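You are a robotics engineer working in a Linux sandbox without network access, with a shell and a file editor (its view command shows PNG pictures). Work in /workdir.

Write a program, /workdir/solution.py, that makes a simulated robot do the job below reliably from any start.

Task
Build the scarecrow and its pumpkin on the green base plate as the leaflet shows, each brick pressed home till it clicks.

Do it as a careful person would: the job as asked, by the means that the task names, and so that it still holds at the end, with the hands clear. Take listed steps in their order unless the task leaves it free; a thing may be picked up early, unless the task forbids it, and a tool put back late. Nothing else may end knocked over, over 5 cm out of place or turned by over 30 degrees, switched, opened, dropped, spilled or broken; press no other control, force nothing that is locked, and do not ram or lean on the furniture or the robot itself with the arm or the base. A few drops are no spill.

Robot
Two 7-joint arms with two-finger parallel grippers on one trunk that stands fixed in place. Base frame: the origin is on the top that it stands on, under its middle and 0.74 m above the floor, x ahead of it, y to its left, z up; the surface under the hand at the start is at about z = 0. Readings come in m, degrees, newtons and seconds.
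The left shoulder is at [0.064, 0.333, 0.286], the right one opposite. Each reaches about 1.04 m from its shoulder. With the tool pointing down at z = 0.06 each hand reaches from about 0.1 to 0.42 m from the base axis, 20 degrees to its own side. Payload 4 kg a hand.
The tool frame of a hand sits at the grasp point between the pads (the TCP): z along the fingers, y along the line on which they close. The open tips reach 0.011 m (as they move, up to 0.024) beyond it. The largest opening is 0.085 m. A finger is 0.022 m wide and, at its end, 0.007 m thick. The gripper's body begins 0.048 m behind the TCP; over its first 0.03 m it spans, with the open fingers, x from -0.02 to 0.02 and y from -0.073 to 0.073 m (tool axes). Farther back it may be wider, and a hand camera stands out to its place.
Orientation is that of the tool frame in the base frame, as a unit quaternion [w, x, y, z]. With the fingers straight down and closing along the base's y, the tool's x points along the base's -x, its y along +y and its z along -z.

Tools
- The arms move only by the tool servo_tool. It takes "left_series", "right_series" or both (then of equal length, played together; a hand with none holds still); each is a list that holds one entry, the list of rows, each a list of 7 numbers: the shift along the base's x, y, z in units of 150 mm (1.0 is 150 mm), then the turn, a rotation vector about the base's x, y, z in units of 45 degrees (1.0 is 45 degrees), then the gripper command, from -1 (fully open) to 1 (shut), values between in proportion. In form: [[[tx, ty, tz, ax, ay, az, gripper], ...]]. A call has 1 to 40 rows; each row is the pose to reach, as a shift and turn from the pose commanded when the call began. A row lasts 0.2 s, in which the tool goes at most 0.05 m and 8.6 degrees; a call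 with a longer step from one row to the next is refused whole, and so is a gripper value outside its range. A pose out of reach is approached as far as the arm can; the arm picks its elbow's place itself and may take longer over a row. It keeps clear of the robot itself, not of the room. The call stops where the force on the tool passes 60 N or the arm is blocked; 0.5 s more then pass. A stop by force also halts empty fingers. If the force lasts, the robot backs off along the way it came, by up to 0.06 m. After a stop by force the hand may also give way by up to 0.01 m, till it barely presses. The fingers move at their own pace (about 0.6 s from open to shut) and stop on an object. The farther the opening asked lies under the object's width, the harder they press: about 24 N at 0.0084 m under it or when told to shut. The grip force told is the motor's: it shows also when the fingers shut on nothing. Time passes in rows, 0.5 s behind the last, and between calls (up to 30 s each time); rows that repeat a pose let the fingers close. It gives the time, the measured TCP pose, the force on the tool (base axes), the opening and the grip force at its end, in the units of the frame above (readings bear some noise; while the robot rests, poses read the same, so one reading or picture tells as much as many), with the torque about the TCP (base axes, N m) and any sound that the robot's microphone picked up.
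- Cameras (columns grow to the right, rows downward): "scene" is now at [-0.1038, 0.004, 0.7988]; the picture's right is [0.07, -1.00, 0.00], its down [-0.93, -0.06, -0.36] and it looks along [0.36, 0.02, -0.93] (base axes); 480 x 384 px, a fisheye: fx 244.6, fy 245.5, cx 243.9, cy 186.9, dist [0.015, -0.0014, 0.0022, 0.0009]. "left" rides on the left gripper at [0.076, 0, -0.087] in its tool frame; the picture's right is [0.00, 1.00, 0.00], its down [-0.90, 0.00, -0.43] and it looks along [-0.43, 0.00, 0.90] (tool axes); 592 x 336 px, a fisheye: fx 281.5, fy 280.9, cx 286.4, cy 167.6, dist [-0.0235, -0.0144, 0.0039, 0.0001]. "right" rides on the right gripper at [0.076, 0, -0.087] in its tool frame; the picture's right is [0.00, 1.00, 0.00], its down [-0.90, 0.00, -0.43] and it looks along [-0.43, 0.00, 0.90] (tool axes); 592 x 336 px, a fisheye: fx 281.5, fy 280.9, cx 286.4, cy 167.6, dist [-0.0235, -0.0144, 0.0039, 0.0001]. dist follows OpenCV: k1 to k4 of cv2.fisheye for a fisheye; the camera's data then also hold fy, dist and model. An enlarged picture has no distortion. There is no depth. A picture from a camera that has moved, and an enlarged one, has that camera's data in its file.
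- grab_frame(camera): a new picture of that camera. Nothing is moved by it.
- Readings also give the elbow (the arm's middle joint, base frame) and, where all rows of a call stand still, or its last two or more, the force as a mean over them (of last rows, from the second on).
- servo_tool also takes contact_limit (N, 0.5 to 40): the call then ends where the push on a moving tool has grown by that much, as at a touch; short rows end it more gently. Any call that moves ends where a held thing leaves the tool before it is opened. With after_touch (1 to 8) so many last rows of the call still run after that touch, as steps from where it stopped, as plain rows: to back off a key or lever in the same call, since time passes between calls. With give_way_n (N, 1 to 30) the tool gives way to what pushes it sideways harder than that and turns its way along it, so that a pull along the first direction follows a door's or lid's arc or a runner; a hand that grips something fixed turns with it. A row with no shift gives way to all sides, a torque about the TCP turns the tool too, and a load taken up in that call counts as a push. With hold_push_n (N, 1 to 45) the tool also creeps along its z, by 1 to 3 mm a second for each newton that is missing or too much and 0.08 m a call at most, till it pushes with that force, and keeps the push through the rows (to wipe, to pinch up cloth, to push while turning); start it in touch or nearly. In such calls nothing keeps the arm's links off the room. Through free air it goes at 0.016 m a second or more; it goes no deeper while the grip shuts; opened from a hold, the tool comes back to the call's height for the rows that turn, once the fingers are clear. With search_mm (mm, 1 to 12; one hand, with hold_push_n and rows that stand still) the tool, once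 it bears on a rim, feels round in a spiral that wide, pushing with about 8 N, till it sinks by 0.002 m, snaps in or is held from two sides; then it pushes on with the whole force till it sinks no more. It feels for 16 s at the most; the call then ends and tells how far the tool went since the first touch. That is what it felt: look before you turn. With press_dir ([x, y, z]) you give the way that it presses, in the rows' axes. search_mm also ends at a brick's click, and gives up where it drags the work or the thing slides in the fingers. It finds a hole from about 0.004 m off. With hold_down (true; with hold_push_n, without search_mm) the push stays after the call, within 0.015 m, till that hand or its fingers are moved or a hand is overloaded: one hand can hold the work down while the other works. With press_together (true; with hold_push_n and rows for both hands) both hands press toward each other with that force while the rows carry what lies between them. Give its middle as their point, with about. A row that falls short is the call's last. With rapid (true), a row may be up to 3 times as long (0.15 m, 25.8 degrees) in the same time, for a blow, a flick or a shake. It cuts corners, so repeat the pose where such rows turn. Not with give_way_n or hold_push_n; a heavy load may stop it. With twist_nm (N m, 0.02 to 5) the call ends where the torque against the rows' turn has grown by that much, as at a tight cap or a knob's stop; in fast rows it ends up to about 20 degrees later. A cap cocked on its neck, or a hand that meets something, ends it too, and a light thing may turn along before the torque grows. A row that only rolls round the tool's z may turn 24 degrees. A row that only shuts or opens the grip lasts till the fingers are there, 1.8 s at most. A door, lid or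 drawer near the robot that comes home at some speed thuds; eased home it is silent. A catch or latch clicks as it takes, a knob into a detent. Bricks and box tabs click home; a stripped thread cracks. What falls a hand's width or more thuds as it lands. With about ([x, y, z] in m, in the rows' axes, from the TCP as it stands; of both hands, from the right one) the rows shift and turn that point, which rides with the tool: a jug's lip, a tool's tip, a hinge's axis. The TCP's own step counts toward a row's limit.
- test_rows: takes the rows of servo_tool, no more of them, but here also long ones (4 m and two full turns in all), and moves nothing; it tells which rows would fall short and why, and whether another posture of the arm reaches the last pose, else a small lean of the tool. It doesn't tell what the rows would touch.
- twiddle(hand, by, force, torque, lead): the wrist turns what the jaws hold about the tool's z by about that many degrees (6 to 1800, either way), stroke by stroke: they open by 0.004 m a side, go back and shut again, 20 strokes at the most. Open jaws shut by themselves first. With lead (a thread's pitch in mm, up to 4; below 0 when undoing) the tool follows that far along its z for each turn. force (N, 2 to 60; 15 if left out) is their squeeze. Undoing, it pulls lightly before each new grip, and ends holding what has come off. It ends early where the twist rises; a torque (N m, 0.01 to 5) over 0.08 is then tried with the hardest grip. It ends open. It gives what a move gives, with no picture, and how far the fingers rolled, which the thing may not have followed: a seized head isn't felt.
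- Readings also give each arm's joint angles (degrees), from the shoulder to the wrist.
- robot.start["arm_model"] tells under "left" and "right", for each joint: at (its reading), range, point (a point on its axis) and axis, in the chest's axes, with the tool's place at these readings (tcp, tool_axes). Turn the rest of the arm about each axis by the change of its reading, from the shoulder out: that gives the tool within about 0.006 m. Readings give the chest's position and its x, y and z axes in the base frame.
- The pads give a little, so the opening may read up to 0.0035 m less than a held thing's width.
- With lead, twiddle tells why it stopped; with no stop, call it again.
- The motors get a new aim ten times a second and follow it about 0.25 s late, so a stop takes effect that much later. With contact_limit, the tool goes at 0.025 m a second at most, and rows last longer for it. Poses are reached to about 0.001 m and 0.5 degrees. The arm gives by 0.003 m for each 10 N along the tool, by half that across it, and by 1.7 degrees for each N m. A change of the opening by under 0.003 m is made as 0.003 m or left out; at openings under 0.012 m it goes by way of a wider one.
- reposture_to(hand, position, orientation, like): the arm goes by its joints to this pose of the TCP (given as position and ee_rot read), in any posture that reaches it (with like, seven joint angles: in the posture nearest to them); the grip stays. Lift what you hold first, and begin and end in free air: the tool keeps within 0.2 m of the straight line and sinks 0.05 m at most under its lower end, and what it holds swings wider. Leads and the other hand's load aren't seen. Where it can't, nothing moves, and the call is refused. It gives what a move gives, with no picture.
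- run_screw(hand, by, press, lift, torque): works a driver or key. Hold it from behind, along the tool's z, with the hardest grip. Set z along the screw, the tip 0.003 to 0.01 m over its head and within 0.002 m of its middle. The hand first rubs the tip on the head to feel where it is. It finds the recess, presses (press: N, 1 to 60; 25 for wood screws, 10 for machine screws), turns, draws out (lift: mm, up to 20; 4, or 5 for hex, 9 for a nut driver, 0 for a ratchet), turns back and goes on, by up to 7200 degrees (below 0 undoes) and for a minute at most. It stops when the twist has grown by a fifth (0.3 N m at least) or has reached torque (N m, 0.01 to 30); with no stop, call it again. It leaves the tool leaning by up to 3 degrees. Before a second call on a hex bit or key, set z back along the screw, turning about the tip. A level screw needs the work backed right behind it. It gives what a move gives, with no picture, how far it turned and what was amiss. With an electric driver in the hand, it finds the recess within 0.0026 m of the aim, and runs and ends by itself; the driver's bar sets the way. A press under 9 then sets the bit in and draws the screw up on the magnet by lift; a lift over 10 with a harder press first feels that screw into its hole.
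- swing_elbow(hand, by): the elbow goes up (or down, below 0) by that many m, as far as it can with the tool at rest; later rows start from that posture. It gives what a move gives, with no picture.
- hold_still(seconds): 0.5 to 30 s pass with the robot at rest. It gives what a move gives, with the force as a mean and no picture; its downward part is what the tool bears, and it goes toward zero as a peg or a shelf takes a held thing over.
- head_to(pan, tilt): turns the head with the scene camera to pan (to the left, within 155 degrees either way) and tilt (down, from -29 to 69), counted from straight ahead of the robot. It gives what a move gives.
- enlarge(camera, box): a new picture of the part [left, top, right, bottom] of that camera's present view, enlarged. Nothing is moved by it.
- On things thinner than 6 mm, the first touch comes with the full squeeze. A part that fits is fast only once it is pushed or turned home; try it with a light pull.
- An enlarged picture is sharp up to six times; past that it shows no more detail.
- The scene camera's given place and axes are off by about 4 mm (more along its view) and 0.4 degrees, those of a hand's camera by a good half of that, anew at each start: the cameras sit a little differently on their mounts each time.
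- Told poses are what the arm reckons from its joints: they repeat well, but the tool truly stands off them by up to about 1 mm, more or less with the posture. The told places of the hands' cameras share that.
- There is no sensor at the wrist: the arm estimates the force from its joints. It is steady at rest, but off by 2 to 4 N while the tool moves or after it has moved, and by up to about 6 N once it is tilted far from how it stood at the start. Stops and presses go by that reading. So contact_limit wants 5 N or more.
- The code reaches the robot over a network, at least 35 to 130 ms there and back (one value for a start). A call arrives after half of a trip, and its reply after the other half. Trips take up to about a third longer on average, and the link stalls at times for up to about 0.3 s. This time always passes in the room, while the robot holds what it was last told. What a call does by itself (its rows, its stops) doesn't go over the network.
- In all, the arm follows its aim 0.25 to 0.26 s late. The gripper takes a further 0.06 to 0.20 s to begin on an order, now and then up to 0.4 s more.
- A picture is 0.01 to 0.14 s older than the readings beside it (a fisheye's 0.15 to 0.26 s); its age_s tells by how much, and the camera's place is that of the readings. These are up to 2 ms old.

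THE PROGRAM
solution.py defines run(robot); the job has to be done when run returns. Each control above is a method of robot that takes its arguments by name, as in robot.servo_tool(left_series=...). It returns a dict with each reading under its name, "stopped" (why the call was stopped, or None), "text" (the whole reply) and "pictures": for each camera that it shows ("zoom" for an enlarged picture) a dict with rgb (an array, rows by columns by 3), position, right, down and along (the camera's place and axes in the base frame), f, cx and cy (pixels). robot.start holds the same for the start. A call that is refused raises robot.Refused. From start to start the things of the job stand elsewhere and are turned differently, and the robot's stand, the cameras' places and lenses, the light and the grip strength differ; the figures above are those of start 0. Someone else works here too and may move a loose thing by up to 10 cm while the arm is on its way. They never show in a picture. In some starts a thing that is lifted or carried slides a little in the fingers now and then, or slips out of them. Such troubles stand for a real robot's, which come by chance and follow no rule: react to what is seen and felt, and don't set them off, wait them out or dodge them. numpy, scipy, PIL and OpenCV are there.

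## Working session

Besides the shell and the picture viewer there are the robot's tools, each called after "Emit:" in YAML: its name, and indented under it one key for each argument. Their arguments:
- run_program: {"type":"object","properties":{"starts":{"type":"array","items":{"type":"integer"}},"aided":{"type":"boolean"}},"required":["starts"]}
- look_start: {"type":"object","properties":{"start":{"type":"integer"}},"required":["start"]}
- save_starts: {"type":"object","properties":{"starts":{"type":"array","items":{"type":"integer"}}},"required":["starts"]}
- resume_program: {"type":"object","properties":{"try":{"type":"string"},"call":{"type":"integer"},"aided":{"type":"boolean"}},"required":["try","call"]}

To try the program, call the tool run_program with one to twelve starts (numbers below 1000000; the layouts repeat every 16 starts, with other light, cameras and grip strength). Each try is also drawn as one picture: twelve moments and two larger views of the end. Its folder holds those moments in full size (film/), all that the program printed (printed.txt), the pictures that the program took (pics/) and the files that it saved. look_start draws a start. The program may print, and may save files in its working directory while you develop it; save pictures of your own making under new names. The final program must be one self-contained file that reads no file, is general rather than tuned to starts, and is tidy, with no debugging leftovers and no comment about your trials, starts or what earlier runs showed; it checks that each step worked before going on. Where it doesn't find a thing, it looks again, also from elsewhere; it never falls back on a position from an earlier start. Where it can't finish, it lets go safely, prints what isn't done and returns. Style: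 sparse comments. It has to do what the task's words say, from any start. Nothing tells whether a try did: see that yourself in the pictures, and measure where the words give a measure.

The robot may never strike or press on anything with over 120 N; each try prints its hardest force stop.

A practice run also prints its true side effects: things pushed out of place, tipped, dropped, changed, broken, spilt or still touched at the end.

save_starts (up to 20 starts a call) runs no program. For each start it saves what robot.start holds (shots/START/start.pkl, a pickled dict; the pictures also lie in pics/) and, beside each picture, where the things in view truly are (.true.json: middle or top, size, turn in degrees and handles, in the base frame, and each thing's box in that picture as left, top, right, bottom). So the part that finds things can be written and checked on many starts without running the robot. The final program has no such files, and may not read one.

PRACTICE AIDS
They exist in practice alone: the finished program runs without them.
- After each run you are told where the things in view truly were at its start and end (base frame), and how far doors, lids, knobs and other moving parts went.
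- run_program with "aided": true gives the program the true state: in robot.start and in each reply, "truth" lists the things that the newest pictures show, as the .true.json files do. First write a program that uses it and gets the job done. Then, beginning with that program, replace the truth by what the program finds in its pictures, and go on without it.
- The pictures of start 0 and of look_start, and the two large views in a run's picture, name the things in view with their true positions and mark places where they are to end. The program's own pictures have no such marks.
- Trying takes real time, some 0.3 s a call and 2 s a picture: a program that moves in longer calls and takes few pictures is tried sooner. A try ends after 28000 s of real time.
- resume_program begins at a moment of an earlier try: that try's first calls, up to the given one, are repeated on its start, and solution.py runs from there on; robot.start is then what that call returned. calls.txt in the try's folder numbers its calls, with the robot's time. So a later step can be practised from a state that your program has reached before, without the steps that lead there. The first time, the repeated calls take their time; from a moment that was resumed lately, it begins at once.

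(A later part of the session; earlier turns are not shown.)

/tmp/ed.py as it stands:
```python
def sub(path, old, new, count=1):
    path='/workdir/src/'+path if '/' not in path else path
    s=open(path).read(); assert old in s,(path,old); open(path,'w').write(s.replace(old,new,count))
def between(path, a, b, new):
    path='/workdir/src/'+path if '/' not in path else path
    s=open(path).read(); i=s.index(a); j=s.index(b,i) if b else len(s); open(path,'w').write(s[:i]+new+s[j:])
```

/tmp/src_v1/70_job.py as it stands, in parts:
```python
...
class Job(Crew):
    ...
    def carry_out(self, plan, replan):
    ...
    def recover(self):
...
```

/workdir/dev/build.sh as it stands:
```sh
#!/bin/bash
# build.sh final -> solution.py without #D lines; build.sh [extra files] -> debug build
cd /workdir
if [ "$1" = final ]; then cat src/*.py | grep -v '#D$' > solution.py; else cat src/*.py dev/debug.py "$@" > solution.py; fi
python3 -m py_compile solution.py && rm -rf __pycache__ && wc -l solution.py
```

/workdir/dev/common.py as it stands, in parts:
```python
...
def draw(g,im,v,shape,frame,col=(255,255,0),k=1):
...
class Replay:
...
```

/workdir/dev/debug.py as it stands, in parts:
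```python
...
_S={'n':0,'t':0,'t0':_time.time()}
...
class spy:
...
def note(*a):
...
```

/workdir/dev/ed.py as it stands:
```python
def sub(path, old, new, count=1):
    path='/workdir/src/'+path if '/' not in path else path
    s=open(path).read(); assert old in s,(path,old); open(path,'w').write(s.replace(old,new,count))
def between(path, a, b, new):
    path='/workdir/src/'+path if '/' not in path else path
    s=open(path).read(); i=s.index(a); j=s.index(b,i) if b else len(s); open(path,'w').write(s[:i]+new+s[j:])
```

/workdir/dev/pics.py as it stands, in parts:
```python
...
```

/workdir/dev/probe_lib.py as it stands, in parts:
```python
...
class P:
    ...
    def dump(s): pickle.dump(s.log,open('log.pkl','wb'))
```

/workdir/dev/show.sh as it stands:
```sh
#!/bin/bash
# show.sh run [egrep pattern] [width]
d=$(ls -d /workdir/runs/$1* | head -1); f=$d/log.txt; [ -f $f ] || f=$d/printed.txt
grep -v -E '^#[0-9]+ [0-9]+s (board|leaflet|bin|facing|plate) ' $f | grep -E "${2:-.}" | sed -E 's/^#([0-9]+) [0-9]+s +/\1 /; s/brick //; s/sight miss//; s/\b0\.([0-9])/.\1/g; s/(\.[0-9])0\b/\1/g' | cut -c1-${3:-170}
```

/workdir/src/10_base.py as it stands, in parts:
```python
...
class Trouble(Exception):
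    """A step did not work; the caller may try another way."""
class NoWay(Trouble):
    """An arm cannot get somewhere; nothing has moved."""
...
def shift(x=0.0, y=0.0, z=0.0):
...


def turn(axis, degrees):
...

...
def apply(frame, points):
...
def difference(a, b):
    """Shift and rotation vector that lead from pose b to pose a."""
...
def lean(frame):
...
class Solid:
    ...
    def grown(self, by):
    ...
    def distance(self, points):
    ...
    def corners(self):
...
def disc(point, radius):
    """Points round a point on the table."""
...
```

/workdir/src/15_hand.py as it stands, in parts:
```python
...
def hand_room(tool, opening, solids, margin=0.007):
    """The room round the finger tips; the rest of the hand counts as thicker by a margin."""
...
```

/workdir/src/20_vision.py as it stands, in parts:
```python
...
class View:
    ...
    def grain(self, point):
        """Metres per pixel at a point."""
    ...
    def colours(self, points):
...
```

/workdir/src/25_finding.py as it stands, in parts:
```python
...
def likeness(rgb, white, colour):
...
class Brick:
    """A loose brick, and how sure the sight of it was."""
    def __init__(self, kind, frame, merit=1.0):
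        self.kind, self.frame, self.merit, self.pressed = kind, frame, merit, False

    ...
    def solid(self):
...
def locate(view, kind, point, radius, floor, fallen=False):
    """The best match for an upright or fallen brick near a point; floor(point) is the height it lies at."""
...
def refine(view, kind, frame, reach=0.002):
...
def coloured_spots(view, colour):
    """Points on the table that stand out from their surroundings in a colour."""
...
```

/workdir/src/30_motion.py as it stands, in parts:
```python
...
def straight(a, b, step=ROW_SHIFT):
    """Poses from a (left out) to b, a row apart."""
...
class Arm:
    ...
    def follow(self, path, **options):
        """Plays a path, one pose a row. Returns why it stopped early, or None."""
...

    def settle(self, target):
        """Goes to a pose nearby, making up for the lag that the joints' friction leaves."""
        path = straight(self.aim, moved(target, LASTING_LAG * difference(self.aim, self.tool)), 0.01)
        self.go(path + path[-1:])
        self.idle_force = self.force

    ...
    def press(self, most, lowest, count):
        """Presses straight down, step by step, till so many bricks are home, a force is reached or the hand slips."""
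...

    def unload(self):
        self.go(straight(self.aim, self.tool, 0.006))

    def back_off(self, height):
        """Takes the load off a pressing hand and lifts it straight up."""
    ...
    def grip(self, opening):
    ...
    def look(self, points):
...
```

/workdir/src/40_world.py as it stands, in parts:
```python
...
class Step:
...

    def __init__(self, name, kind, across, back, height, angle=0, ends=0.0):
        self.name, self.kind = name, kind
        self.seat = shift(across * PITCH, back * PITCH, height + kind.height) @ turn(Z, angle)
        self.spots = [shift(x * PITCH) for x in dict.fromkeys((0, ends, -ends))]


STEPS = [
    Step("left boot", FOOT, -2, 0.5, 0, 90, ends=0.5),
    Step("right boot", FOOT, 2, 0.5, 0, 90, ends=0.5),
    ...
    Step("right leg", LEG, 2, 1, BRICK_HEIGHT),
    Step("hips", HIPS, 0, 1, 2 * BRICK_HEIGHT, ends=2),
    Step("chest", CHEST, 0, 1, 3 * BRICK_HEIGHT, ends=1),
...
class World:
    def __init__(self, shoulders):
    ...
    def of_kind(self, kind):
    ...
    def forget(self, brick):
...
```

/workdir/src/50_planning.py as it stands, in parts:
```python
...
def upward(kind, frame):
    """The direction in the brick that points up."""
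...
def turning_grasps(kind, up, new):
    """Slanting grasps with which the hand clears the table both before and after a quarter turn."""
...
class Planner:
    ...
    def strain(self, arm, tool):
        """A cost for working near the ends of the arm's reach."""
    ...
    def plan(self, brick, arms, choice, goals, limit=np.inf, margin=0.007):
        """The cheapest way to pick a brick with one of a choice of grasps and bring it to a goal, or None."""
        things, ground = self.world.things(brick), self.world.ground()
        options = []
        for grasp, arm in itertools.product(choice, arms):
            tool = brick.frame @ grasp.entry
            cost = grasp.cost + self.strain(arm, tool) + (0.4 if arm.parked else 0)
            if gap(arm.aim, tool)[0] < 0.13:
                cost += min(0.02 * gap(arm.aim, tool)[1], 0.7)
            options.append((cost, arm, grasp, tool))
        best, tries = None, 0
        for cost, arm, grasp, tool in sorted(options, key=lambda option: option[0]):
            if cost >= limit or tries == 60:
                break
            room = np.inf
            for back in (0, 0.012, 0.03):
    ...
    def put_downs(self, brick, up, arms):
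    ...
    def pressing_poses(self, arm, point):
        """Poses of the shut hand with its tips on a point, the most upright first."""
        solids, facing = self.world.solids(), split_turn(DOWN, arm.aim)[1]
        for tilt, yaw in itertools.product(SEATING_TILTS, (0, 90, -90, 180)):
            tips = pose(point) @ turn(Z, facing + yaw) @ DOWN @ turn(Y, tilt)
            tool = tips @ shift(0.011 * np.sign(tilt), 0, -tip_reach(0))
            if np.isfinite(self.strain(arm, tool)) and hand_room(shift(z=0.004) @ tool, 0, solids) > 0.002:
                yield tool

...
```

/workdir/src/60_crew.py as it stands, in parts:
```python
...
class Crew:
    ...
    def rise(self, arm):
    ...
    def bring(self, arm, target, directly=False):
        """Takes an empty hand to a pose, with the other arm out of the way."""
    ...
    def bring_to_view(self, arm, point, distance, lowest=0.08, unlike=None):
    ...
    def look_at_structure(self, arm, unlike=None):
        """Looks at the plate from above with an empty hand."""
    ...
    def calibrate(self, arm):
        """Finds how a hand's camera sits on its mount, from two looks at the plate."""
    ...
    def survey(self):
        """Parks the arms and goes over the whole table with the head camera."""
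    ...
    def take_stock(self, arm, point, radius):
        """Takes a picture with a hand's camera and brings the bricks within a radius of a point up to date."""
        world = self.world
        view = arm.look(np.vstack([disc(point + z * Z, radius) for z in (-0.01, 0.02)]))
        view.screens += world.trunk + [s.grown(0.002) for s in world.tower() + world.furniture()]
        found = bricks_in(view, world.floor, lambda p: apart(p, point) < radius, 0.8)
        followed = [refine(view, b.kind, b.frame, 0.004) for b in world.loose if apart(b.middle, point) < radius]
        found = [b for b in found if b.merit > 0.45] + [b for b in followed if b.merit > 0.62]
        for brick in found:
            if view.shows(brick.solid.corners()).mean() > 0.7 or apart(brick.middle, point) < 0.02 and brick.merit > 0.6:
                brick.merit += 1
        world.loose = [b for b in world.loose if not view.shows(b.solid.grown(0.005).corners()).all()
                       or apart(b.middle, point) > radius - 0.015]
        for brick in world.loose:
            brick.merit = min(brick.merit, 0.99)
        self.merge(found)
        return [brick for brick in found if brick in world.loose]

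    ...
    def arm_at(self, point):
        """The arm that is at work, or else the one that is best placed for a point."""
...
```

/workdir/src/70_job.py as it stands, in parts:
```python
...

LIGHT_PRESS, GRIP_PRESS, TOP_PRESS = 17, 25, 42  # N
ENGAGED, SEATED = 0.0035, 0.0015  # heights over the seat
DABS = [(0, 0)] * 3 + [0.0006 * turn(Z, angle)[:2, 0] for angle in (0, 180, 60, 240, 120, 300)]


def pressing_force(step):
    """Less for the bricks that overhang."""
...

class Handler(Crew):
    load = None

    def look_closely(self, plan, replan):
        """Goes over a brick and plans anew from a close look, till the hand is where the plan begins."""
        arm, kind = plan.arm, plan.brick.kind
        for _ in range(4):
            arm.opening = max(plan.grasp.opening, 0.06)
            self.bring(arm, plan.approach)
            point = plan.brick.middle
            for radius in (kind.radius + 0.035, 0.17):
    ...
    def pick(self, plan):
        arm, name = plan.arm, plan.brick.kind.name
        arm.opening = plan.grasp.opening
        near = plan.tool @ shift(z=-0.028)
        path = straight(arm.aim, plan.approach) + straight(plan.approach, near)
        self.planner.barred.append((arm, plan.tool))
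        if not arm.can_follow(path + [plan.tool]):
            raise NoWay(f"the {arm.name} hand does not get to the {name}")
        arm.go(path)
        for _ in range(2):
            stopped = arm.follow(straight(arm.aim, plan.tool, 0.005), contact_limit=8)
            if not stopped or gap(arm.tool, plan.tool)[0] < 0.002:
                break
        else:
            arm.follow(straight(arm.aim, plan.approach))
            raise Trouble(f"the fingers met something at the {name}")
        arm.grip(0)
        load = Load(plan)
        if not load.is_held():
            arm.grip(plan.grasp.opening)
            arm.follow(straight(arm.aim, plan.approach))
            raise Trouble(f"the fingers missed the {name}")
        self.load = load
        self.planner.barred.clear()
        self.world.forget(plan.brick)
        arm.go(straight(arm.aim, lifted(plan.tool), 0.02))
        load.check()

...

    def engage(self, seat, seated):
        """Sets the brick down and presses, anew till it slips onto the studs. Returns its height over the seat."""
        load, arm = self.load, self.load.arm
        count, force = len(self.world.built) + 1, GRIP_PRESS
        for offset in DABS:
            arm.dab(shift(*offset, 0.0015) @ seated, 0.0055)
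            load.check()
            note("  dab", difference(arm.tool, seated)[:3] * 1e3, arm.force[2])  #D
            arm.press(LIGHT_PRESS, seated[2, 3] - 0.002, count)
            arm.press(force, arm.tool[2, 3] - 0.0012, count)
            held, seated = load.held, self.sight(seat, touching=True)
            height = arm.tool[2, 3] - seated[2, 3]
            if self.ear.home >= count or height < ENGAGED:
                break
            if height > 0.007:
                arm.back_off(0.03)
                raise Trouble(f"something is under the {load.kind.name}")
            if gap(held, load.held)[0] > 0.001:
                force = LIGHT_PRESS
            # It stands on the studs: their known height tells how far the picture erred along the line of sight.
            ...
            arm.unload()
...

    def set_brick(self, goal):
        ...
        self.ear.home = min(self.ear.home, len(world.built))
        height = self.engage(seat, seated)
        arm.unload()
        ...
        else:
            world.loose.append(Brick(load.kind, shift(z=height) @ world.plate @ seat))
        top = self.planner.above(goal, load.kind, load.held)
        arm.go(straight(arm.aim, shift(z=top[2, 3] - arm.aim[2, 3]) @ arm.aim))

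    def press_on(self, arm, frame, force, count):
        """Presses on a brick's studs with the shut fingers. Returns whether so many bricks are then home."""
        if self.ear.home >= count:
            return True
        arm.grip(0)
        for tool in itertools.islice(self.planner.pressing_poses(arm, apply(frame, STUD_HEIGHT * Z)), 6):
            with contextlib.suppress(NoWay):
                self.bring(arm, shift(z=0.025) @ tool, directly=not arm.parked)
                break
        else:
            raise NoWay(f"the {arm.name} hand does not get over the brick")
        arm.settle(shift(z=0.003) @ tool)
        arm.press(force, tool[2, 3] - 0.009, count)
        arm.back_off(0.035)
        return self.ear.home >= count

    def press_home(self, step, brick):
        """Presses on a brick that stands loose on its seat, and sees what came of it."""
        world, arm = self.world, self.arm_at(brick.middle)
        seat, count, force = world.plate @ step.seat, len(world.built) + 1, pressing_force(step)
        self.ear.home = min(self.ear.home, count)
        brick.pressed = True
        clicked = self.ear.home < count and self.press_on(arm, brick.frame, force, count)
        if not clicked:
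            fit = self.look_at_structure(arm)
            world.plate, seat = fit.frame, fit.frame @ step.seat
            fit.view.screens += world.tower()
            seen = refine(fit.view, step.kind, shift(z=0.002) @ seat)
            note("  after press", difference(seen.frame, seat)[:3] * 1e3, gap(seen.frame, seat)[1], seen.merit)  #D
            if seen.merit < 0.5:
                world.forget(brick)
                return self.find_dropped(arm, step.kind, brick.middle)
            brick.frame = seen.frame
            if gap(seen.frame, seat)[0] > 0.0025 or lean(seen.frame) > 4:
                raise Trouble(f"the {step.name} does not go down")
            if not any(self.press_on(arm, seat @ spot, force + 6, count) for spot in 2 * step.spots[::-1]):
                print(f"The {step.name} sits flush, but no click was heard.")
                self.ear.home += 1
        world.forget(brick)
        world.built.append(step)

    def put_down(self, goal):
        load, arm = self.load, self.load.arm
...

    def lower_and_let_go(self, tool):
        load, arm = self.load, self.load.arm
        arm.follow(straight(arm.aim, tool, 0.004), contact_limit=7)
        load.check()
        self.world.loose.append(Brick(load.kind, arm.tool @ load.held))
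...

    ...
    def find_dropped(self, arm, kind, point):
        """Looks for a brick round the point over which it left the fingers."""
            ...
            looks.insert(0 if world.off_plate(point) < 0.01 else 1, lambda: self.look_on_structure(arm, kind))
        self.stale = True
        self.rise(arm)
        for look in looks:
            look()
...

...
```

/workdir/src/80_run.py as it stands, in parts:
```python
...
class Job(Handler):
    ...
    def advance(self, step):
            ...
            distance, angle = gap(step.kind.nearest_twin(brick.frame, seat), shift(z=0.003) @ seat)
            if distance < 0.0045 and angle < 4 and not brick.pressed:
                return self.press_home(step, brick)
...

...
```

```bash
cd /workdir && dev/show.sh 027_start44 . 170 | awk '{ if ($1>=132 && $1<=215) print}'; dev/show.sh 027_start54 . 170 | awk '{ if ($1>=55 && $1<=112) print}'; dev/show.sh 027_start43 . 170 | awk '{ if ($1>=55 && $1<=150) print}'
```

```text
132 press .0:5 .7:9 2.9:7 | side [.3 2.7] moved [-.2 -.1] CLICK
133  [.2 -.3 .6 .4 .1 -.1] slid [.1 .3] n1 sup [.84 .72] plate [.2 .0] [.78 .75]
136 plan right blue 2x6 [358 61 19] -> hips cost .28 tilt .0 w 47
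142 seen [.07 .23 .29] z 9.14 lean .44 merit 1.9
142 plan right blue 2x6 [358 62 19] -> hips cost .29 tilt .44 w 47
148 !! the fingers missed the blue 2x6 brick
148 plan left blue 2x6 [358 62 19] -> hips cost .63 tilt .44 w 47
161 calibration left [-.15 .29 -2.05] [-.01 -.14 -.06] worst 1.31 .8 .77 [155 147 128]
161 plan left blue 2x6 [358 62 19] -> hips cost .23 tilt .44 w 47
167 seen [-77 -7.88 -.51] z 8.4 lean 1.11 merit .88
167 plan left blue 2x6 [281 54 18] -> hips cost .52 tilt 1.11 w 47
173 seen [-.01 .4 .67] z 9.32 lean .42 merit 1.88
173 plan left blue 2x6 [281 54 19] -> hips cost .43 tilt .42 w 47
182  [1.7 -2.0 45 -.1 .5 .2] slid [1.6 .5] n1 sup [.71 .78] plate [.4 .1] [.75 .83]
184  [.4 -.2 12 .3 .0 -.3] slid [.0 .1] n1 sup [.84 .78] plate [.1 .0] [.77 .82]
186 dab [.21 -.49 3.59] 5.5
190 press .0:6 .1:8 .1:10 .2:14 .3:17 | side [-.4 .0] moved [-.1 .2] 
193 press .0:17 .2:19 .5:21 2.5:21 | side [.6 -1.0] moved [.1 .5] 
194  [.2 -.0 .8 .3 .8 -.0] slid [.1 .1] n1 sup [.79 .76] plate [.5 .3] [.81 .83]
213 press .0:0 1.9:0 3.9:1 3.9:4 4.0:5 4.0:8 4.0:11 4.0:14 4.0:17 4.1:20 4.1:22 4.1:24 4.6:26 | side [-1.0 -.4] moved [.4 -.1] CLICK
214 plan right red 2x4 [391 -410 19] -> chest cost .51 tilt .0 w 47
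62 search [237 -527 12] ['brown 2x3 brick', 'black 2x4 plate', 'black 2x2 brick']
62 plan right brown 2x3 [136 -465 9.8] -> right boot cost 1.52 tilt 24.78 w 63
68 seen [4.91 -7.09 .18] z .34 lean .09 merit 1.8
68 plan right brown 2x3 [141 -472 9.98] -> right boot cost 1.44 tilt 25.01 w 63
74 !! the fingers missed the brown 2x3 brick
74 plan right brown 2x3 [141 -472 9.98] -> [295 -442 28] cost 2.62 tilt 44.09 w 47
81 !! the brown 2x3 is not where it was
96 11 black 2x2 246,-573 17 1.64; blue 2x6 433,-88 12 .85; orange round 81,-70 0 .79; black 2x4 plate 330,-557 3 .77; red 2x8 309,-49 0 .75; blue 2x2 458,14 0 .75; yellow
100 search [223 -513 12] ['brown 2x3 brick', 'black 2x4 plate', 'black 2x2 brick']
100 plan right brown 2x3 [184 -543 8.72] -> right boot cost 3.42 tilt 10.17 w 63
106 seen [-.08 .24 1.26] z .26 lean .27 merit 1.88
106 plan right brown 2x3 [184 -543 9.98] -> right boot cost 2.64 tilt 10.24 w 63
62 search [345 -319 12] ['red 2x4 brick', 'yellow 2x2 brick']
68 search [237 -514 12] ['black 2x2 brick', 'black 2x4 plate']
74 search [144 -405 12] ['brown 2x3 brick']
74 plan right brown 2x3 [112 -405 7.75] -> [382 -88 28] cost 2.22 tilt 42.42 w 63
80 seen [1.45 -.33 2.03] z .05 lean .43 merit 1.79
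80 plan right brown 2x3 [114 -405 9.77] -> [382 -88 28] cost 2.27 tilt 43.57 w 63
88 held slid [1.2 .6] n1 sup [.75 .77]
92 plan left brown 2x3 [382 -87 18] -> right boot cost .41 tilt .0 w 47
105 calibration left [1.29 -.2 -2.29] [-.16 -.01 -.02] worst 1.24 .86 .82 [184 172 144]
105 plan left brown 2x3 [382 -87 18] -> right boot cost .01 tilt .0 w 47
111 seen [-.47 -.7 -.22] z 8.42 lean .0 merit 1.86
111 plan left brown 2x3 [382 -88 18] -> right boot cost .02 tilt .0 w 47
116 > F [-1.4 -.3 .0] z 87.4 w .0 ['stopped in row 3 (left hand): the held thing left the tool; the commanded pose is now the measured one']
116 !! the left arm stopped: stopped in row 3 (left hand): the held thing left the tool; the commanded pose is now the measured one
124 search [382 -88 15] ['brown 2x3 brick', 'blue 2x6 brick', 'red 2x8 brick']
124 plan left brown 2x3 [382 -89 18] -> right boot cost .41 tilt 1.88 w 47
131 seen [.16 -.68 .87] z 8.93 lean .3 merit 1.86
131 plan left brown 2x3 [382 -89 19] -> right boot cost .05 tilt .3 w 47
139  [.7 -.1 49 .1 -.3 .4] slid [.8 .6] n1 sup [.81 .87] plate [.2 .1] [.74 .86]
141  [-.3 .3 12 -.1 .4 -.0] slid [.0 .2] n1 sup [.69 .9] plate [.5 .1] [.8 .83]
143 dab [-.58 -.17 3.46] 4.7
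150 press .0:4 .1:7 .2:9 .4:12 .5:12 2.0:13 2.8:14 3.0:20 | side [-.6 .4] moved [.0 .2] 
```

```bash
cd /workdir && export OMP_NUM_THREADS=1 && python3 - <<'E'
import sys; sys.path.insert(0,'dev')
from ed import *
# steps know how many studs they take
sub('40_world.py','''    def __init__(self, name, kind, across, back, height, angle=0, ends=0.0):
        self.name, self.kind = name, kind
''','''    def __init__(self, name, kind, across, back, height, angle=0, studs=4, ends=0.0):
        self.name, self.kind, self.studs = name, kind, studs
''')
sub('40_world.py','''90, ends=0.5),''','''90, studs=6, ends=0.5),''',2)
sub('40_world.py','''HEIGHT, ends=''','''HEIGHT, studs=8, ends=''',3)
sub('25_finding.py','self.kind, self.frame, self.merit, self.pressed = kind, frame, merit, False','self.kind, self.frame, self.merit = kind, frame, merit')
sub('30_motion.py','''    def unload(self):''','''    def dwell(self, count):
        """Keeps up a press for a moment, as a click may come late."""
        if self.ear.home < count:
            self.follow([self.aim] * 5)
            note("  dwell", "CLICK" * (self.ear.home >= count))  #D

    def unload(self):''')
sub('70_job.py','''LIGHT_PRESS, GRIP_PRESS, TOP_PRESS = 17, 25, 42  # N
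ENGAGED, SEATED = 0.0035, 0.0015  # heights over the seat
''','''LIGHT_PRESS, GRIP_PRESS, TOP_PRESS = 17, 25, 42  # N
STUD_FORCE = 3.6  # N that it may take at most to push a brick over one stud
ENTERED, HALF_IN, SEATED = 0.0035, 0.0023, 0.0015  # heights over the seat
''')
sub('70_job.py','''class Handler(Crew):
    load = None
''','''class Handler(Crew):
    load, unpressed = None, False
''')
sub('70_job.py','''            arm.follow(straight(arm.aim, plan.approach))
            raise Trouble(f"the fingers missed''','''            arm.follow(straight(arm.aim, plan.approach))
            self.take_stock(arm, plan.brick.middle, 0.17)
            raise Trouble(f"the fingers missed''')
sub('70_job.py','''    def engage(self, seat, seated):''','''    def engage(self, step, seat, seated):''')
sub('70_job.py','''            arm.press(force, arm.tool[2, 3] - 0.0012, count)
''','''            arm.press(force, arm.tool[2, 3] - 0.0012, count)
            arm.dwell(count)
''')
sub('70_job.py','''height < ENGAGED:''','''height < (HALF_IN if force > STUD_FORCE * step.studs else ENTERED):''')
sub('70_job.py','''self.engage(seat, seated)''','''self.engage(goal.step, seat, seated)''')
sub('70_job.py','''            world.loose.append(Brick(load.kind, shift(z=height) @ world.plate @ seat))
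''','''            world.loose.append(Brick(load.kind, shift(z=height) @ world.plate @ seat))
            self.unpressed = True
''')
between('70_job.py','    def press_on(self, arm, frame, force, count):','    def put_down(self, goal):','''    def press_on(self, arm, frame, force, count):
        """Presses with the shut fingers till so many bricks are home. Returns how high over a seat they came to rest."""
        arm.grip(0)
        for tool in itertools.islice(self.planner.pressing_poses(arm, apply(frame, STUD_HEIGHT * Z)), 6):
            with contextlib.suppress(NoWay):
                self.bring(arm, shift(z=0.028) @ tool, directly=not arm.parked)
                break
        else:
            raise NoWay(f"the {arm.name} hand does not get over the brick")
        arm.settle(shift(z=0.0055) @ tool)
        arm.press(force, tool[2, 3] - 0.007, count)
        arm.dwell(count)
        height = arm.tool[2, 3] - tool[2, 3]
        note("  felt", height * 1e3)  #D
        arm.back_off(0.035)
        return height

    def press_home(self, step, brick):
        """Presses on a brick that stands loose on its seat, till it clicks or is felt to be quite down."""
        world, arm = self.world, self.arm_at(brick.middle)
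        count = len(world.built) + 1
        self.ear.home, self.unpressed = min(self.ear.home, count - 1), False
        for more in (0, 6):
            for spot in step.spots:
                height = self.press_on(arm, world.plate @ step.seat @ spot, pressing_force(step) + more, count)
                if self.ear.home >= count or not -0.004 < height < HALF_IN:
                    break
            if self.ear.home >= count:
                break
            before, world.plate = world.plate, self.look_at_structure(arm).frame
            if height < -0.004 or gap(before, world.plate)[0] > 0.004:
                world.forget(brick)
                return self.find_dropped(arm, step.kind, (world.plate @ step.seat)[:3, 3])
            if height > HALF_IN:
                raise Trouble(f"the {step.name} does not go down")
        else:
            print(f"The {step.name} was pressed quite down, but no click was heard.")
        self.ear.home = count
        world.forget(brick)
        world.built.append(step)

''')
sub('70_job.py','''        self.stale = True
        self.rise(arm)
''','''        self.stale = self.unpressed = True
        self.rise(arm)
''')
sub('80_run.py','and angle < 4 and not brick.pressed:','and angle < 4 and self.unpressed:')
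sub('80_run.py','''                with contextlib.suppress(NoWay):
                    self.press_on(arm''','''                with contextlib.suppress(NoWay):
                    if self.ear.home < count:
                        self.press_on(arm''')
sub('50_planning.py','hand_room(shift(z=0.004) @ tool, 0, solids) > 0.002','hand_room(shift(z=0.008) @ tool, 0, solids) > 0.002')
E
dev/build.sh; cat dev/probe_flip.py
```

```text
2354 solution.py
def run(robot):
    import pickle
    j=Job(spy(robot)); j.survey(); w,P=j.world,j.planner; arm=j.arms[1]; j.calibrate(arm); out=[]
    def to(kind,new):
        def rp(b,arms):
            up=upward(kind,b.frame); n=new
            if kind.cylinder and n is None: n=turn(Z,20)[:3,0]
            best=None
            for m in ([n] if n[2] else [n,-n]):
                best=P.plan(b,arms,turning_grasps(kind,up,m),P.put_downs(b,m,arms),best.cost if best else np.inf) or best
            return best
        return rp
    for kind,seq in ((FOOT,(Y,-Z)),(ARMS,(X,Y)),(BRIM,(Y,-Z)),(ROUND,(None,-Z)),(HIPS,(X,-Z)),(LEG,(Y,)),(ROUND,(None,))):
        b=min((b for b in w.of_kind(kind) if lean(b.frame)<45),key=lambda b:abs(arm.chain.polar(b.middle)[0]-.4))
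        for new in seq:
            try:
                rp=to(kind,new); p=rp(b,[arm])
                if p is None: note('no plan',kind.name); break
                j.carry_out(p,rp); b=w.loose[-1]
                j.bring_to_view(arm,b.middle,0.2); v=arm.look(b.solid.grown(.02).corners()); r=refine(v,kind,b.frame,.004)
                note('put',kind.name,b.middle*1e3,'err',np.array(gap(r.frame,b.frame))*[1e3,1],r.merit); out.append((_S['n'],kind.name,b.frame,r.frame,v.frame,v.white))
            except Trouble as t:
                note('!!',t); j.recover(); break
    j.survey()
    pickle.dump(out,open('out.pkl','wb'))
```

```bash
cd /workdir && python3 - <<'E'
import sys; sys.path.insert(0,'dev')
from ed import *
sub('70_job.py','''but no click was heard.")
        self.ear.home = count
''','''but no click was heard.")
            self.ear.home += 1
''')
E
dev/build.sh dev/probe_flip.py
```

```text
2379 solution.py
```

Emit:
run_program:
  starts: [16]

```text
start 16: the program crashed; ended at 193 s after 66 calls; force stops 0; side effects: none; picture: runs/032_start16/film.png
truly, at the start (base frame, m): green base plate middle [0.351, -0.178, 0.014], turned -174.0 degrees; brown two-by-three brick middle [0.233, -0.381, 0.021], turned 104.0 degrees; brown two-by-three brick middle [0.226, -0.291, 0.021], turned -56.0 degrees; blue two-by-two brick middle [0.396, 0.022, 0.021], turned -100.0 degrees; blue two-by-two brick middle [0.384, 0.23, 0.012], turned -83.0 degrees; blue two-by-six brick middle [0.445, 0.142, 0.019], turned -166.0 degrees; red two-by-four brick middle [0.383, -0.345, 0.021], turned -71.0 degrees; red two-by-eight brick middle [0.31, 0.052, 0.021], turned 90.0 degrees; yellow two-by-two brick middle [0.391, -0.082, 0.021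], turned -18.0 degrees; yellow two-by-two brick middle [0.055, 0.152, 0.012], turned -172.0 degrees; orange round brick middle [0.168, 0.063, 0.012], turned -134.0 degrees; black two-by-four building plate middle [0.328, -0.451, 0.014], turned -5.0 degrees; black two-by-two brick middle [0.233, -0.484, 0.012], turned 165.0 degrees; orange round brick middle [0.104, 0.071, 0.012], turned 96.0 degrees; orange t-shirt middle [0.317, -0.642, 0.033], its own corners (two of the hem, then the upper outer ends) [[0.262, -0.673, 0.006], [0.273, -0.607, 0.006], [0.298, -0.558, 0.008], [0.344, -0.666, 0.005]], the middle of its top edge [0.317, -0.58, 0.031], 21% lying open; small laundry bin middle [0.305, -0.635, 0.038], turned -90.0 degrees
truly, at the end (base frame, m): green base plate middle [0.351, -0.178, 0.014], turned -174.0 degrees; brown two-by-three brick middle [0.233, -0.381, 0.021], turned 104.0 degrees; brown two-by-three brick middle [0.226, -0.291, 0.021], turned -56.0 degrees; blue two-by-two brick middle [0.396, 0.022, 0.021], turned -100.0 degrees; blue two-by-two brick middle [0.384, 0.23, 0.012], turned -83.0 degrees; blue two-by-six brick middle [0.445, 0.142, 0.019], turned -166.0 degrees; red two-by-four brick middle [0.383, -0.345, 0.021], turned -71.0 degrees; red two-by-eight brick middle [0.309, 0.05, 0.021], turned 91.0 degrees; yellow two-by-two brick middle [0.391, -0.082, 0.021], turned -18.0 degrees; yellow two-by-two brick middle [0.055, 0.152, 0.012], turned -172.0 degrees; orange round brick middle [0.168, 0.063, 0.012], turned -134.0 degrees; black two-by-four building plate middle [0.328, -0.451, 0.014], turned -5.0 degrees; black two-by-two brick middle [0.233, -0.484, 0.012], turned 165.0 degrees; orange round brick middle [0.365, 0.062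, 0.021], turned -67.0 degrees; brick play board middle [0.325, -0.13, 0.005], turned -90.0 degrees; scarecrow leaflet middle [0.583, -0.144, 0.133], turned -100.0 degrees
#35 92s !! the red 2x8 brick is not where it was
Traceback (most recent call last):
  File "solution.py", line 2373, in run
    j.carry_out(p,rp); b=w.loose[-1]
    ~~~~~~~~~~~^^^^^^
  File "solution.py", line 2148, in carry_out
    plan = self.look_closely(plan, replan)
  File "solution.py", line 1929, in look_closely
    plan = replan(brick, [arm])
  File "solution.py", line 2364, in rp
    best=P.plan(b,arms,turning_grasps(kind,up,m),P.put_downs(b,m,arms),best.cost if best else np.inf) or best
         ~~~~~~^^^^^^^^^^^^^^^^^^^^^^^^^^^^^^^^^^^^^^^^^^^^^^^^^^^^^^^^^^^^^^^^^^^^^^^^^^^^^^^^^^^^^^
  File "solution.py", line 1379, in plan
    if gap(arm.aim, tool)[0] < 0.13:
       ~~~^^^^^^^^^^^^^^^
  File "solution.py", line 92, in gap
    step = difference(a, b)
  File "solution.py", line 83, in difference
    return np.r_[a[:3, 3] - b[:3, 3], rotation_vector(a[:3, :3] @ b[:3, :3].T)]
                                      ~~~~~~~~~~~~~~~^^^^^^^^^^^^^^^^^^^^^^^^^
  File "solution.py", line 54, in rotation_vector
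    return Rotation.from_matrix(matrix[:3, :3]).as_rotvec()
           ~~~~~~~~~~~~~~~~~~~~^^^^^^^^^^^^^^^^
  File "scipy/spatial/transform/_rotation.pyx", line 1143, in scipy.spatial.transform._rotation.Rotation.from_matrix
ValueError: Non-positive determinant (left-handed or null coordinate frame) in rotation matrix 0: [[ 1.84383064e-02  2.32511434e-02  7.84587178e-01]
 [-1.07755970e-05 -1.35882844e-05 -4.58523415e-04]
 [ 2.76240256e-02  3.48345540e-02  1.17545808e+00]].
```

```bash
cd /workdir && dev/show.sh 032_start16 . 220; export OMP_NUM_THREADS=1; python3 dev/pics.py 032_start16 34 35 66
```

```text
18 13 blue 2x6 443,147 8 .88; red 2x8 311,58 0 .86; orange round 104,76 0 .82; blue 2x2 397,28 0 .82; brown 2x3 227,-283 3 .77; orange round 168,68 0 .76; blue 2x2 385,236 0 .76; brown 2x3 237,-375 2 .76; yellow 2x2 56,1
22 structure 2 .9 .92 1.0
28 structure 2 .9 .95 1.0
28 calibration right [-.69 .32 -.54] [.08 -.03 -.0] worst .65 .91 .92 [150 141 125]
28 no plan brown 2x3 brick
28 plan right red 2x8 [312 51 19] -> [527 -487 64] cost .53 tilt 35.0 w 47
35 !! the red 2x8 is not where it was
35 no plan black 2x4 plate
35 plan right orange round [104 69 9.6] -> [316 116 24] cost .28 tilt 35.0 w 47
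41 seen [1.25 2.4 .49] z .45 lean .16 merit 1.81
41 plan right orange round [105 72 10] -> [316 116 24] cost .28 tilt 34.94 w 47
49 held slid [3.0 .8] n1 sup [.69 .86]
51 > F [-1.0 2.8 -3.0] z 50.0 w 31.6 ["stopped in row 4 (right hand): the force on the tool changed by as much as was asked; the commanded pose now lies on the row's line, as far along as t"]
59 put orange round [333 117 38] err [1.86 2.22] .07
59 plan right orange round [333 117 38] -> [265 -59 13] cost 1.1 tilt 33.72 w 47
66 seen [31 -55 -17] z 6.72 lean 177.83 merit 1.81
```

View /tmp/m.png

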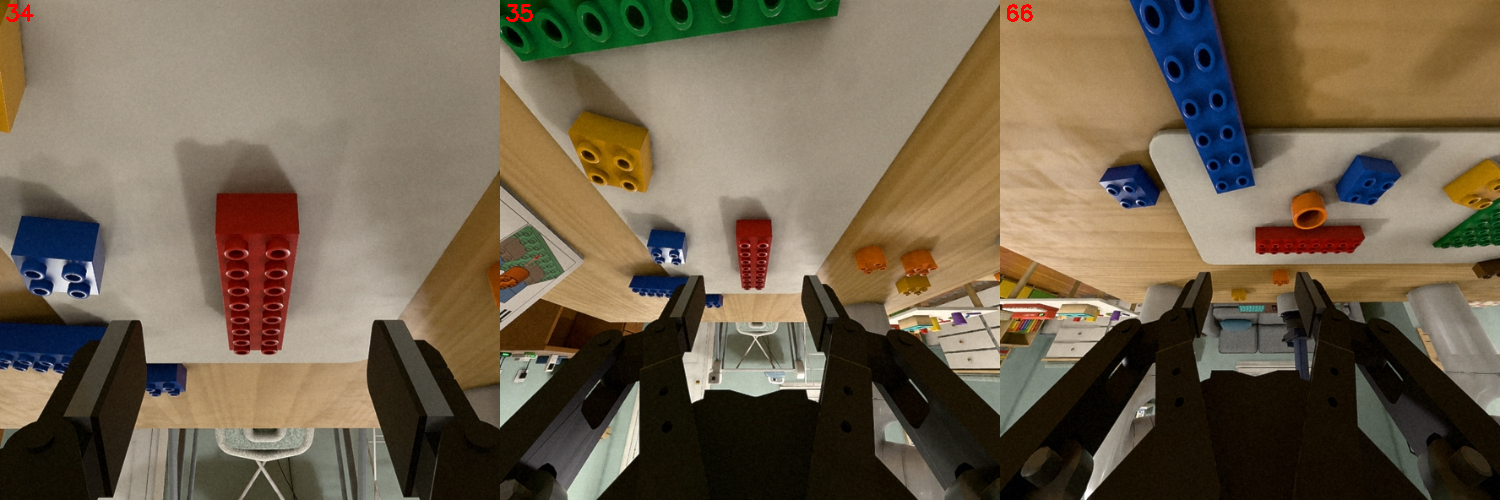

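```bash
cd /workdir && export OMP_NUM_THREADS=1 OPENBLAS_NUM_THREADS=1 && cat > /tmp/t1.py <<'E'
import sys; sys.path.insert(0,'/workdir/dev')
from common import *
import numpy as np, cv2
g=load(); globals().update({k:v for k,v in g.items() if k[0]!='_' and k!='time'})
R=Replay('032_start16'); J=Job(R); J.survey(); arm=J.arms[1]; J.calibrate(arm); w=J.world
R.n=33; arm.reply=R.log[33][2]
b=w.of_kind(ARMS)[0]; point=b.middle; radius=ARMS.radius+.035
view=arm.look(np.vstack([disc(point + z * Z, radius) for z in (-0.01, 0.02)]))
print(view.white, view.grain(point))
f=Fit(view,ARMS.shape,b.frame,(0.005, 0.005, 0.005, 8, 8, 8),.004); print(f.outline,f.detail,f.shown,difference(f.frame,b.frame)*1e3)
r=refine(view,ARMS,b.frame,.004); print(r.merit,difference(r.frame,b.frame)*1e3)
print(coloured_spots(view,'red'))
for p in coloured_spots(view,'red'):
    for k in (ARMS,CHEST):
        x=locate(view,k,p,k.radius,w.floor); print(k.name,x and (x.merit,x.middle,x.solid.distance(p)))
im=view.rgb.copy(); draw(g,im,view,ARMS.shape,r.frame); im2=view.rgb.copy(); draw(g,im2,view,ARMS.shape,b.frame)
l=likeness(view.smooth,view.white,'red')
cv2.imwrite('/tmp/m.png',np.hstack([im,im2,np.dstack([l*255]*3).astype(np.uint8)])[...,::-1])
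print(view.colours(apply(r.frame,np.array([[0,0,0],[.06,0,0],[-.06,0,0],[.064,0,-.01],[-.064,0,-.01]]))))
E
python3 /tmp/t1.py 2>&1 | grep -v '^#'
```

```text
[150.02014  140.69223  125.120926] 0.00041801858063952163
0.9111102509940944 0.9042975929052882 1.0 [-0.74631538  2.72281755 -1.23497414  0.52534081 -4.08695313 -2.85451862]
0.790450790469715 [-0.74731267  2.78630992 -1.26621646  0.71644176 -4.09294523 -2.85508303]
[[ 0.31059599 -0.00186772  0.018     ]]
red 2x8 brick (np.float64(0.3496037615599021), array([ 0.31121026, -0.0099783 ,  0.01701235]), np.float64(-0.010587181375553107))
red 2x4 brick (np.float64(0.7912652999011016), array([0.31104692, 0.02127876, 0.01737711]), np.float64(-0.008574989752493985))
[[135.85394    40.6597     29.195786 ]
 [138.57523    57.003914   46.156143 ]
 [127.69259    33.51594    22.887415 ]
 [130.20532    44.747124   34.402805 ]
 [ 98.32285    13.12463     2.8795898]]
```

View /tmp/m.png

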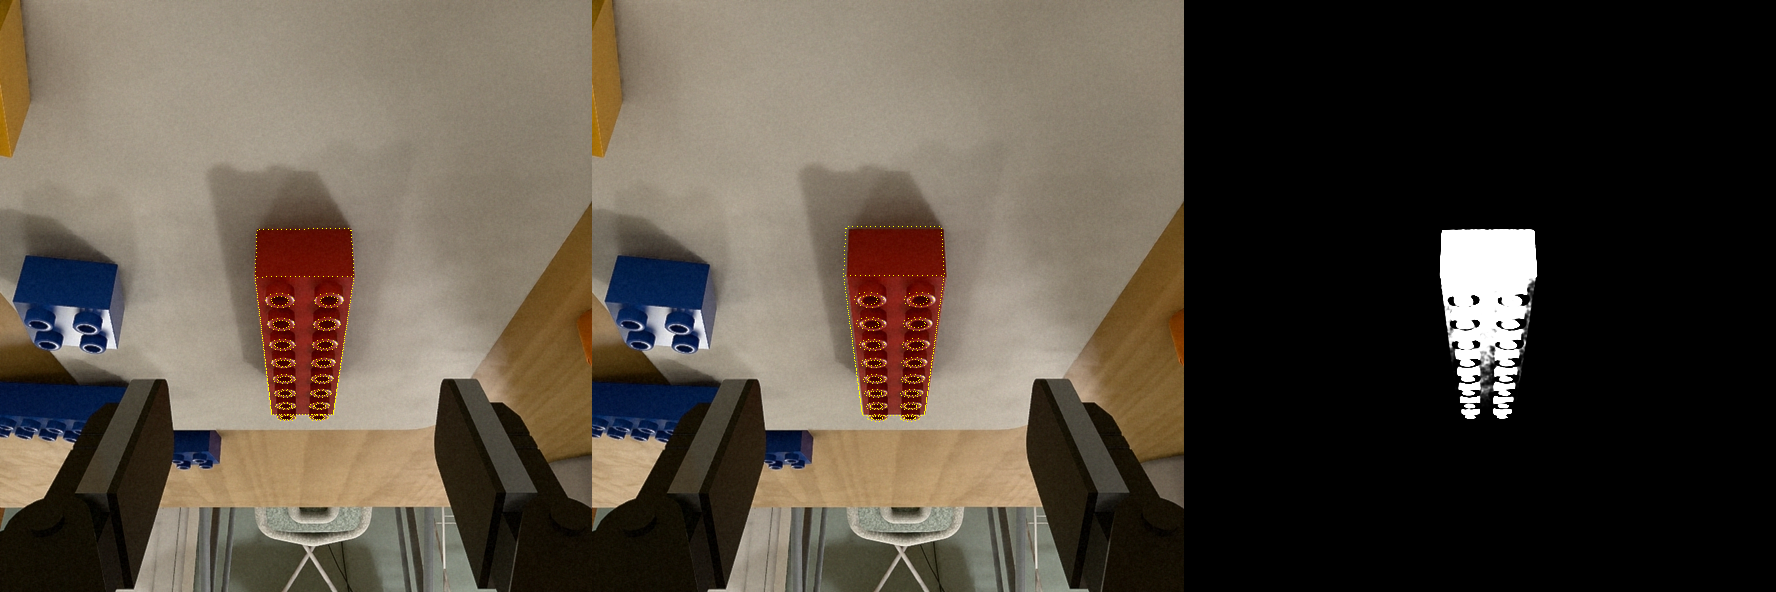

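```bash
cd /workdir && export OMP_NUM_THREADS=1 && python3 - <<'E'
import sys; sys.path.insert(0,'dev')
from ed import *
sub('60_crew.py','''        found = [b for b in found if b.merit > 0.45] + [b for b in followed if b.merit > 0.62]
''','''        found = [b for b in found if b.merit > 0.45]
        found += [Brick(b.kind, b.frame, b.merit + 0.08) for b in followed if b.merit > 0.62]
''')
sub('30_motion.py','''    def settle(self, target):''','''    def feel_toward(self, target):
        """Goes gently toward a pose, till a touch holds the hand twice at one place. Returns the way left."""
        for _ in range(4):
            before = self.tool
            if not self.follow(straight(self.aim, target, 0.005), contact_limit=8):
                return 0.0
            if min(gap(self.tool, before)[0], gap(self.tool, target)[0]) < 0.002:
                break
        return gap(self.tool, target)[0]

    def settle(self, target):''')
sub('70_job.py','''        for _ in range(2):
            stopped = arm.follow(straight(arm.aim, plan.tool, 0.005), contact_limit=8)
            if not stopped or gap(arm.tool, plan.tool)[0] < 0.002:
                break
        else:
''','''        if arm.feel_toward(plan.tool) > 0.002:
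''')
sub('70_job.py','''        arm.follow(straight(arm.aim, tool, 0.004), contact_limit=7)
''','''        arm.feel_toward(tool)
''')
sub('50_planning.py','''            cost = grasp.cost + self.strain(arm, tool) + (0.4 if arm.parked else 0)
''','''            slant = 180 - lean(tool @ CAMERA_MOUNT)
            cost = grasp.cost + self.strain(arm, tool) + (0.4 if arm.parked else 0) + 0.025 * max(slant - 48, 0)
''')
E
cat > dev/probe_flip.py <<'E'
FLIPS=FLIPLIST
def run(robot):
    import pickle
    j=Job(spy(robot)); j.survey(); w,P=j.world,j.planner; out=[]
    for arm in j.arms: j.calibrate(arm)
    def to(kind,new):
        def rp(b,arms):
            up=upward(kind,b.frame); n=new
            if kind.cylinder and n is None: n=turn(Z,20)[:3,0]
            if abs(n@up)>.5: return None
            best=None
            for m in ([n] if n[2] else [n,-n]):
                best=P.plan(b,arms,turning_grasps(kind,up,m),P.put_downs(b,m,arms),best.cost if best else np.inf) or best
            return best
        return rp
    for kind,seq in FLIPS:
        bs=[b for b in w.of_kind(kind) if lean(b.frame)<45]
        for new in seq:
            try:
                rp=to(kind,new); ps=[p for p in (rp(b,j.arms) for b in bs) if p]
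                if not ps: note('no plan',kind.name); break
                p=min(ps,key=lambda p:p.cost); arm=p.arm
                j.carry_out(p,rp); b=w.loose[-1]; bs=[b]
                j.bring_to_view(arm,b.middle,0.2); v=arm.look(b.solid.grown(.02).corners()); r=refine(v,kind,b.frame,.004)
                note('put',kind.name,b.middle*1e3,'err',np.array(gap(r.frame,b.frame))*[1e3,1],r.merit); out.append((_S['n'],kind.name,b.frame,r.frame,v.frame,v.white))
            except Trouble as t:
                note('!!',t); j.recover(); break
    j.survey()
    pickle.dump(out,open('out.pkl','wb'))
E
sed 's/FLIPLIST/((FOOT,(Y,-Z)),(ARMS,(X,Y)),(BRIM,(Y,-Z)),(ROUND,(None,-Z)),(HIPS,(X,-Z)),(LEG,(Y,)),(HAT,(Y,-Z)))/' dev/probe_flip.py > /tmp/pf.py; dev/build.sh /tmp/pf.py
```

```text
2391 solution.py
```

Emit:
run_program:
  starts: [16]

```text
start 16: the program ran to its end; ended at 555 s after 210 calls; force stops 0; side effects: none; picture: runs/033_start16/film.png
truly, at the start (base frame, m): green base plate middle [0.351, -0.178, 0.014], turned -174.0 degrees; brown two-by-three brick middle [0.233, -0.381, 0.021], turned 104.0 degrees; brown two-by-three brick middle [0.226, -0.291, 0.021], turned -56.0 degrees; blue two-by-two brick middle [0.396, 0.022, 0.021], turned -100.0 degrees; blue two-by-two brick middle [0.384, 0.23, 0.012], turned -83.0 degrees; blue two-by-six brick middle [0.445, 0.142, 0.019], turned -166.0 degrees; red two-by-four brick middle [0.383, -0.345, 0.021], turned -71.0 degrees; red two-by-eight brick middle [0.31, 0.052, 0.021], turned 90.0 degrees; yellow two-by-two brick middle [0.391, -0.082, 0.021], turned -18.0 degrees; yellow two-by-two brick middle [0.055, 0.152, 0.012], turned -172.0 degrees; orange round brick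 middle [0.168, 0.063, 0.012], turned -134.0 degrees; black two-by-four building plate middle [0.328, -0.451, 0.014], turned -5.0 degrees; black two-by-two brick middle [0.233, -0.484, 0.012], turned 165.0 degrees; orange round brick middle [0.104, 0.071, 0.012], turned 96.0 degrees; orange t-shirt middle [0.317, -0.642, 0.033], its own corners (two of the hem, then the upper outer ends) [[0.262, -0.673, 0.006], [0.273, -0.607, 0.006], [0.298, -0.558, 0.008], [0.344, -0.666, 0.005]], the middle of its top edge [0.317, -0.58, 0.031], 21% lying open; small laundry bin middle [0.305, -0.635, 0.038], turned -90.0 degrees
truly, at the end (base frame, m):
```

```bash
cd /workdir && dev/show.sh 033_start16 . 420; export OMP_NUM_THREADS=1; python3 dev/pics.py 033_start16 $(grep ' put ' runs/033_start16/log.txt | sed -E 's/^#([0-9]+).*/\1/')
```

```text
18 13 blue 2x6 443,147 8 .89; red 2x8 311,58 0 .86; orange round 104,76 0 .84; blue 2x2 397,28 0 .81; blue 2x2 385,236 0 .78; brown 2x3 236,-374 2 .78; brown 2x3 227,-283 2 .77; orange round 168,68 0 .75; yellow 2x2 56,156 0 .73; red 2x4 382,-336 0 .72; yellow 2x2 391,-75 0 .71; black 2x4 plate 330,-443 1 .68; black 2x2 230,-461 88 .45
22 structure 2 .87 .96 1.0
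28 structure 2 .93 .95 1.0
28 calibration left [-.81 1.44 3.1] [.05 -.12 -.04] worst .62 .9 .94 [151 136 122]
41 calibration right [-.78 .58 -.46] [.1 -.02 .0] worst .58 .91 .94 [140 131 116]
41 no plan brown 2x3 brick
41 plan left red 2x8 [310 52 19] -> [120 -156 64] cost .7 tilt 45.0 w 47
48 seen [.79 .52 -.39] z 8.35 lean .32 merit 1.98
48 plan left red 2x8 [311 53 18] -> [120 -156 64] cost .3 tilt 45.17 w 47
56 held slid [1.9 .2] n1 sup [.85 .9]
66 put red 2x8 [112 -164 65] err [.95 .4] .64
66 no plan red 2x8 brick
66 no plan black 2x4 plate
66 plan right orange round [167 63 9.6] -> [286 -16 24] cost 1.24 tilt 35.0 w 47
79 seen [.6 -2.33 -1.12] z -1.15 lean .12 merit 1.87
79 plan right orange round [168 61 8.48] -> [286 -16 24] cost .86 tilt 35.12 w 47
87 held slid [1.9 .3] n1 sup [.64 .79]
89 > F [-.5 2.3 -.3] z 33.7 w 31.6 ["stopped in row 3 (right hand): the force on the tool changed by as much as was asked; the commanded pose now lies on the row's line, as far along as t"]
98 put orange round [293 -23 26] err [3.45 3.19] .78
98 plan right orange round [293 -23 26] -> [323 82 13] cost .98 tilt 44.77 w 47
104 seen [1.19 .02 -4.4] z 5.66 lean 91.04 merit 1.61
104 plan right orange round [294 -23 22] -> [323 82 13] cost .53 tilt 43.96 w 47
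112 held slid [3.7 1.5] n100 sup [.85 .08]
122 put orange round [323 83 23] err [1.32 2.52] .78
122 plan left blue 2x6 [442 142 17] -> [300 -16 57] cost .66 tilt 37.17 w 47
129 seen [2.31 -.71 -.55] z .34 lean 7.98 merit 2.01
129 plan left blue 2x6 [444 141 17] -> [300 -16 57] cost .46 tilt 27.18 w 47
137 held slid [.5 .7] n1 sup [.99 .83]
147 put blue 2x6 [293 -23 58] err [.5 .39] .89
147 plan left blue 2x6 [293 -23 58] -> [533 257 4.2] cost 1.48 tilt 35.08 w 47
153 seen [-.42 -.7 .37] z 10.28 lean 88.39 merit 1.87
153 plan left blue 2x6 [292 -24 58] -> [533 257 4.2] cost .85 tilt 36.61 w 47
161 held slid [1.3 .4] n1 sup [.98 .79]
171 put blue 2x6 [533 257 14] err [.78 .22] .77
171 plan left blue 2x2 [383 231 9.6] -> [300 -16 25] cost .31 tilt 45.0 w 47
177 seen [1.47 -1.56 .49] z .46 lean .09 merit 1.88
177 plan left blue 2x2 [385 229 10] -> [300 -16 25] cost .36 tilt 44.91 w 47
185 held slid [1.1 1.9] n1 sup [.97 .65]
195 put blue 2x2 [293 -22 26] err [.56 .36] .75
195 no plan black 2x2 brick
210 13 orange round 102,70 0 .83; blue 2x2 395,22 0 .81; brown 2x3 227,-290 2 .79; brown 2x3 234,-380 2 .76; yellow 2x2 54,150 0 .75; blue 2x6 538,260 0 .73; red 2x4 381,-342 0 .73; yellow 2x2 389,-81 0 .71; black 2x4 plate 328,-449 1 .7; blue 2x2 291,-21 91 .62; black 2x2 228,-467 89 .53; orange round 322,82 0 .53; red 2x4 131,-175 90 .53
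```

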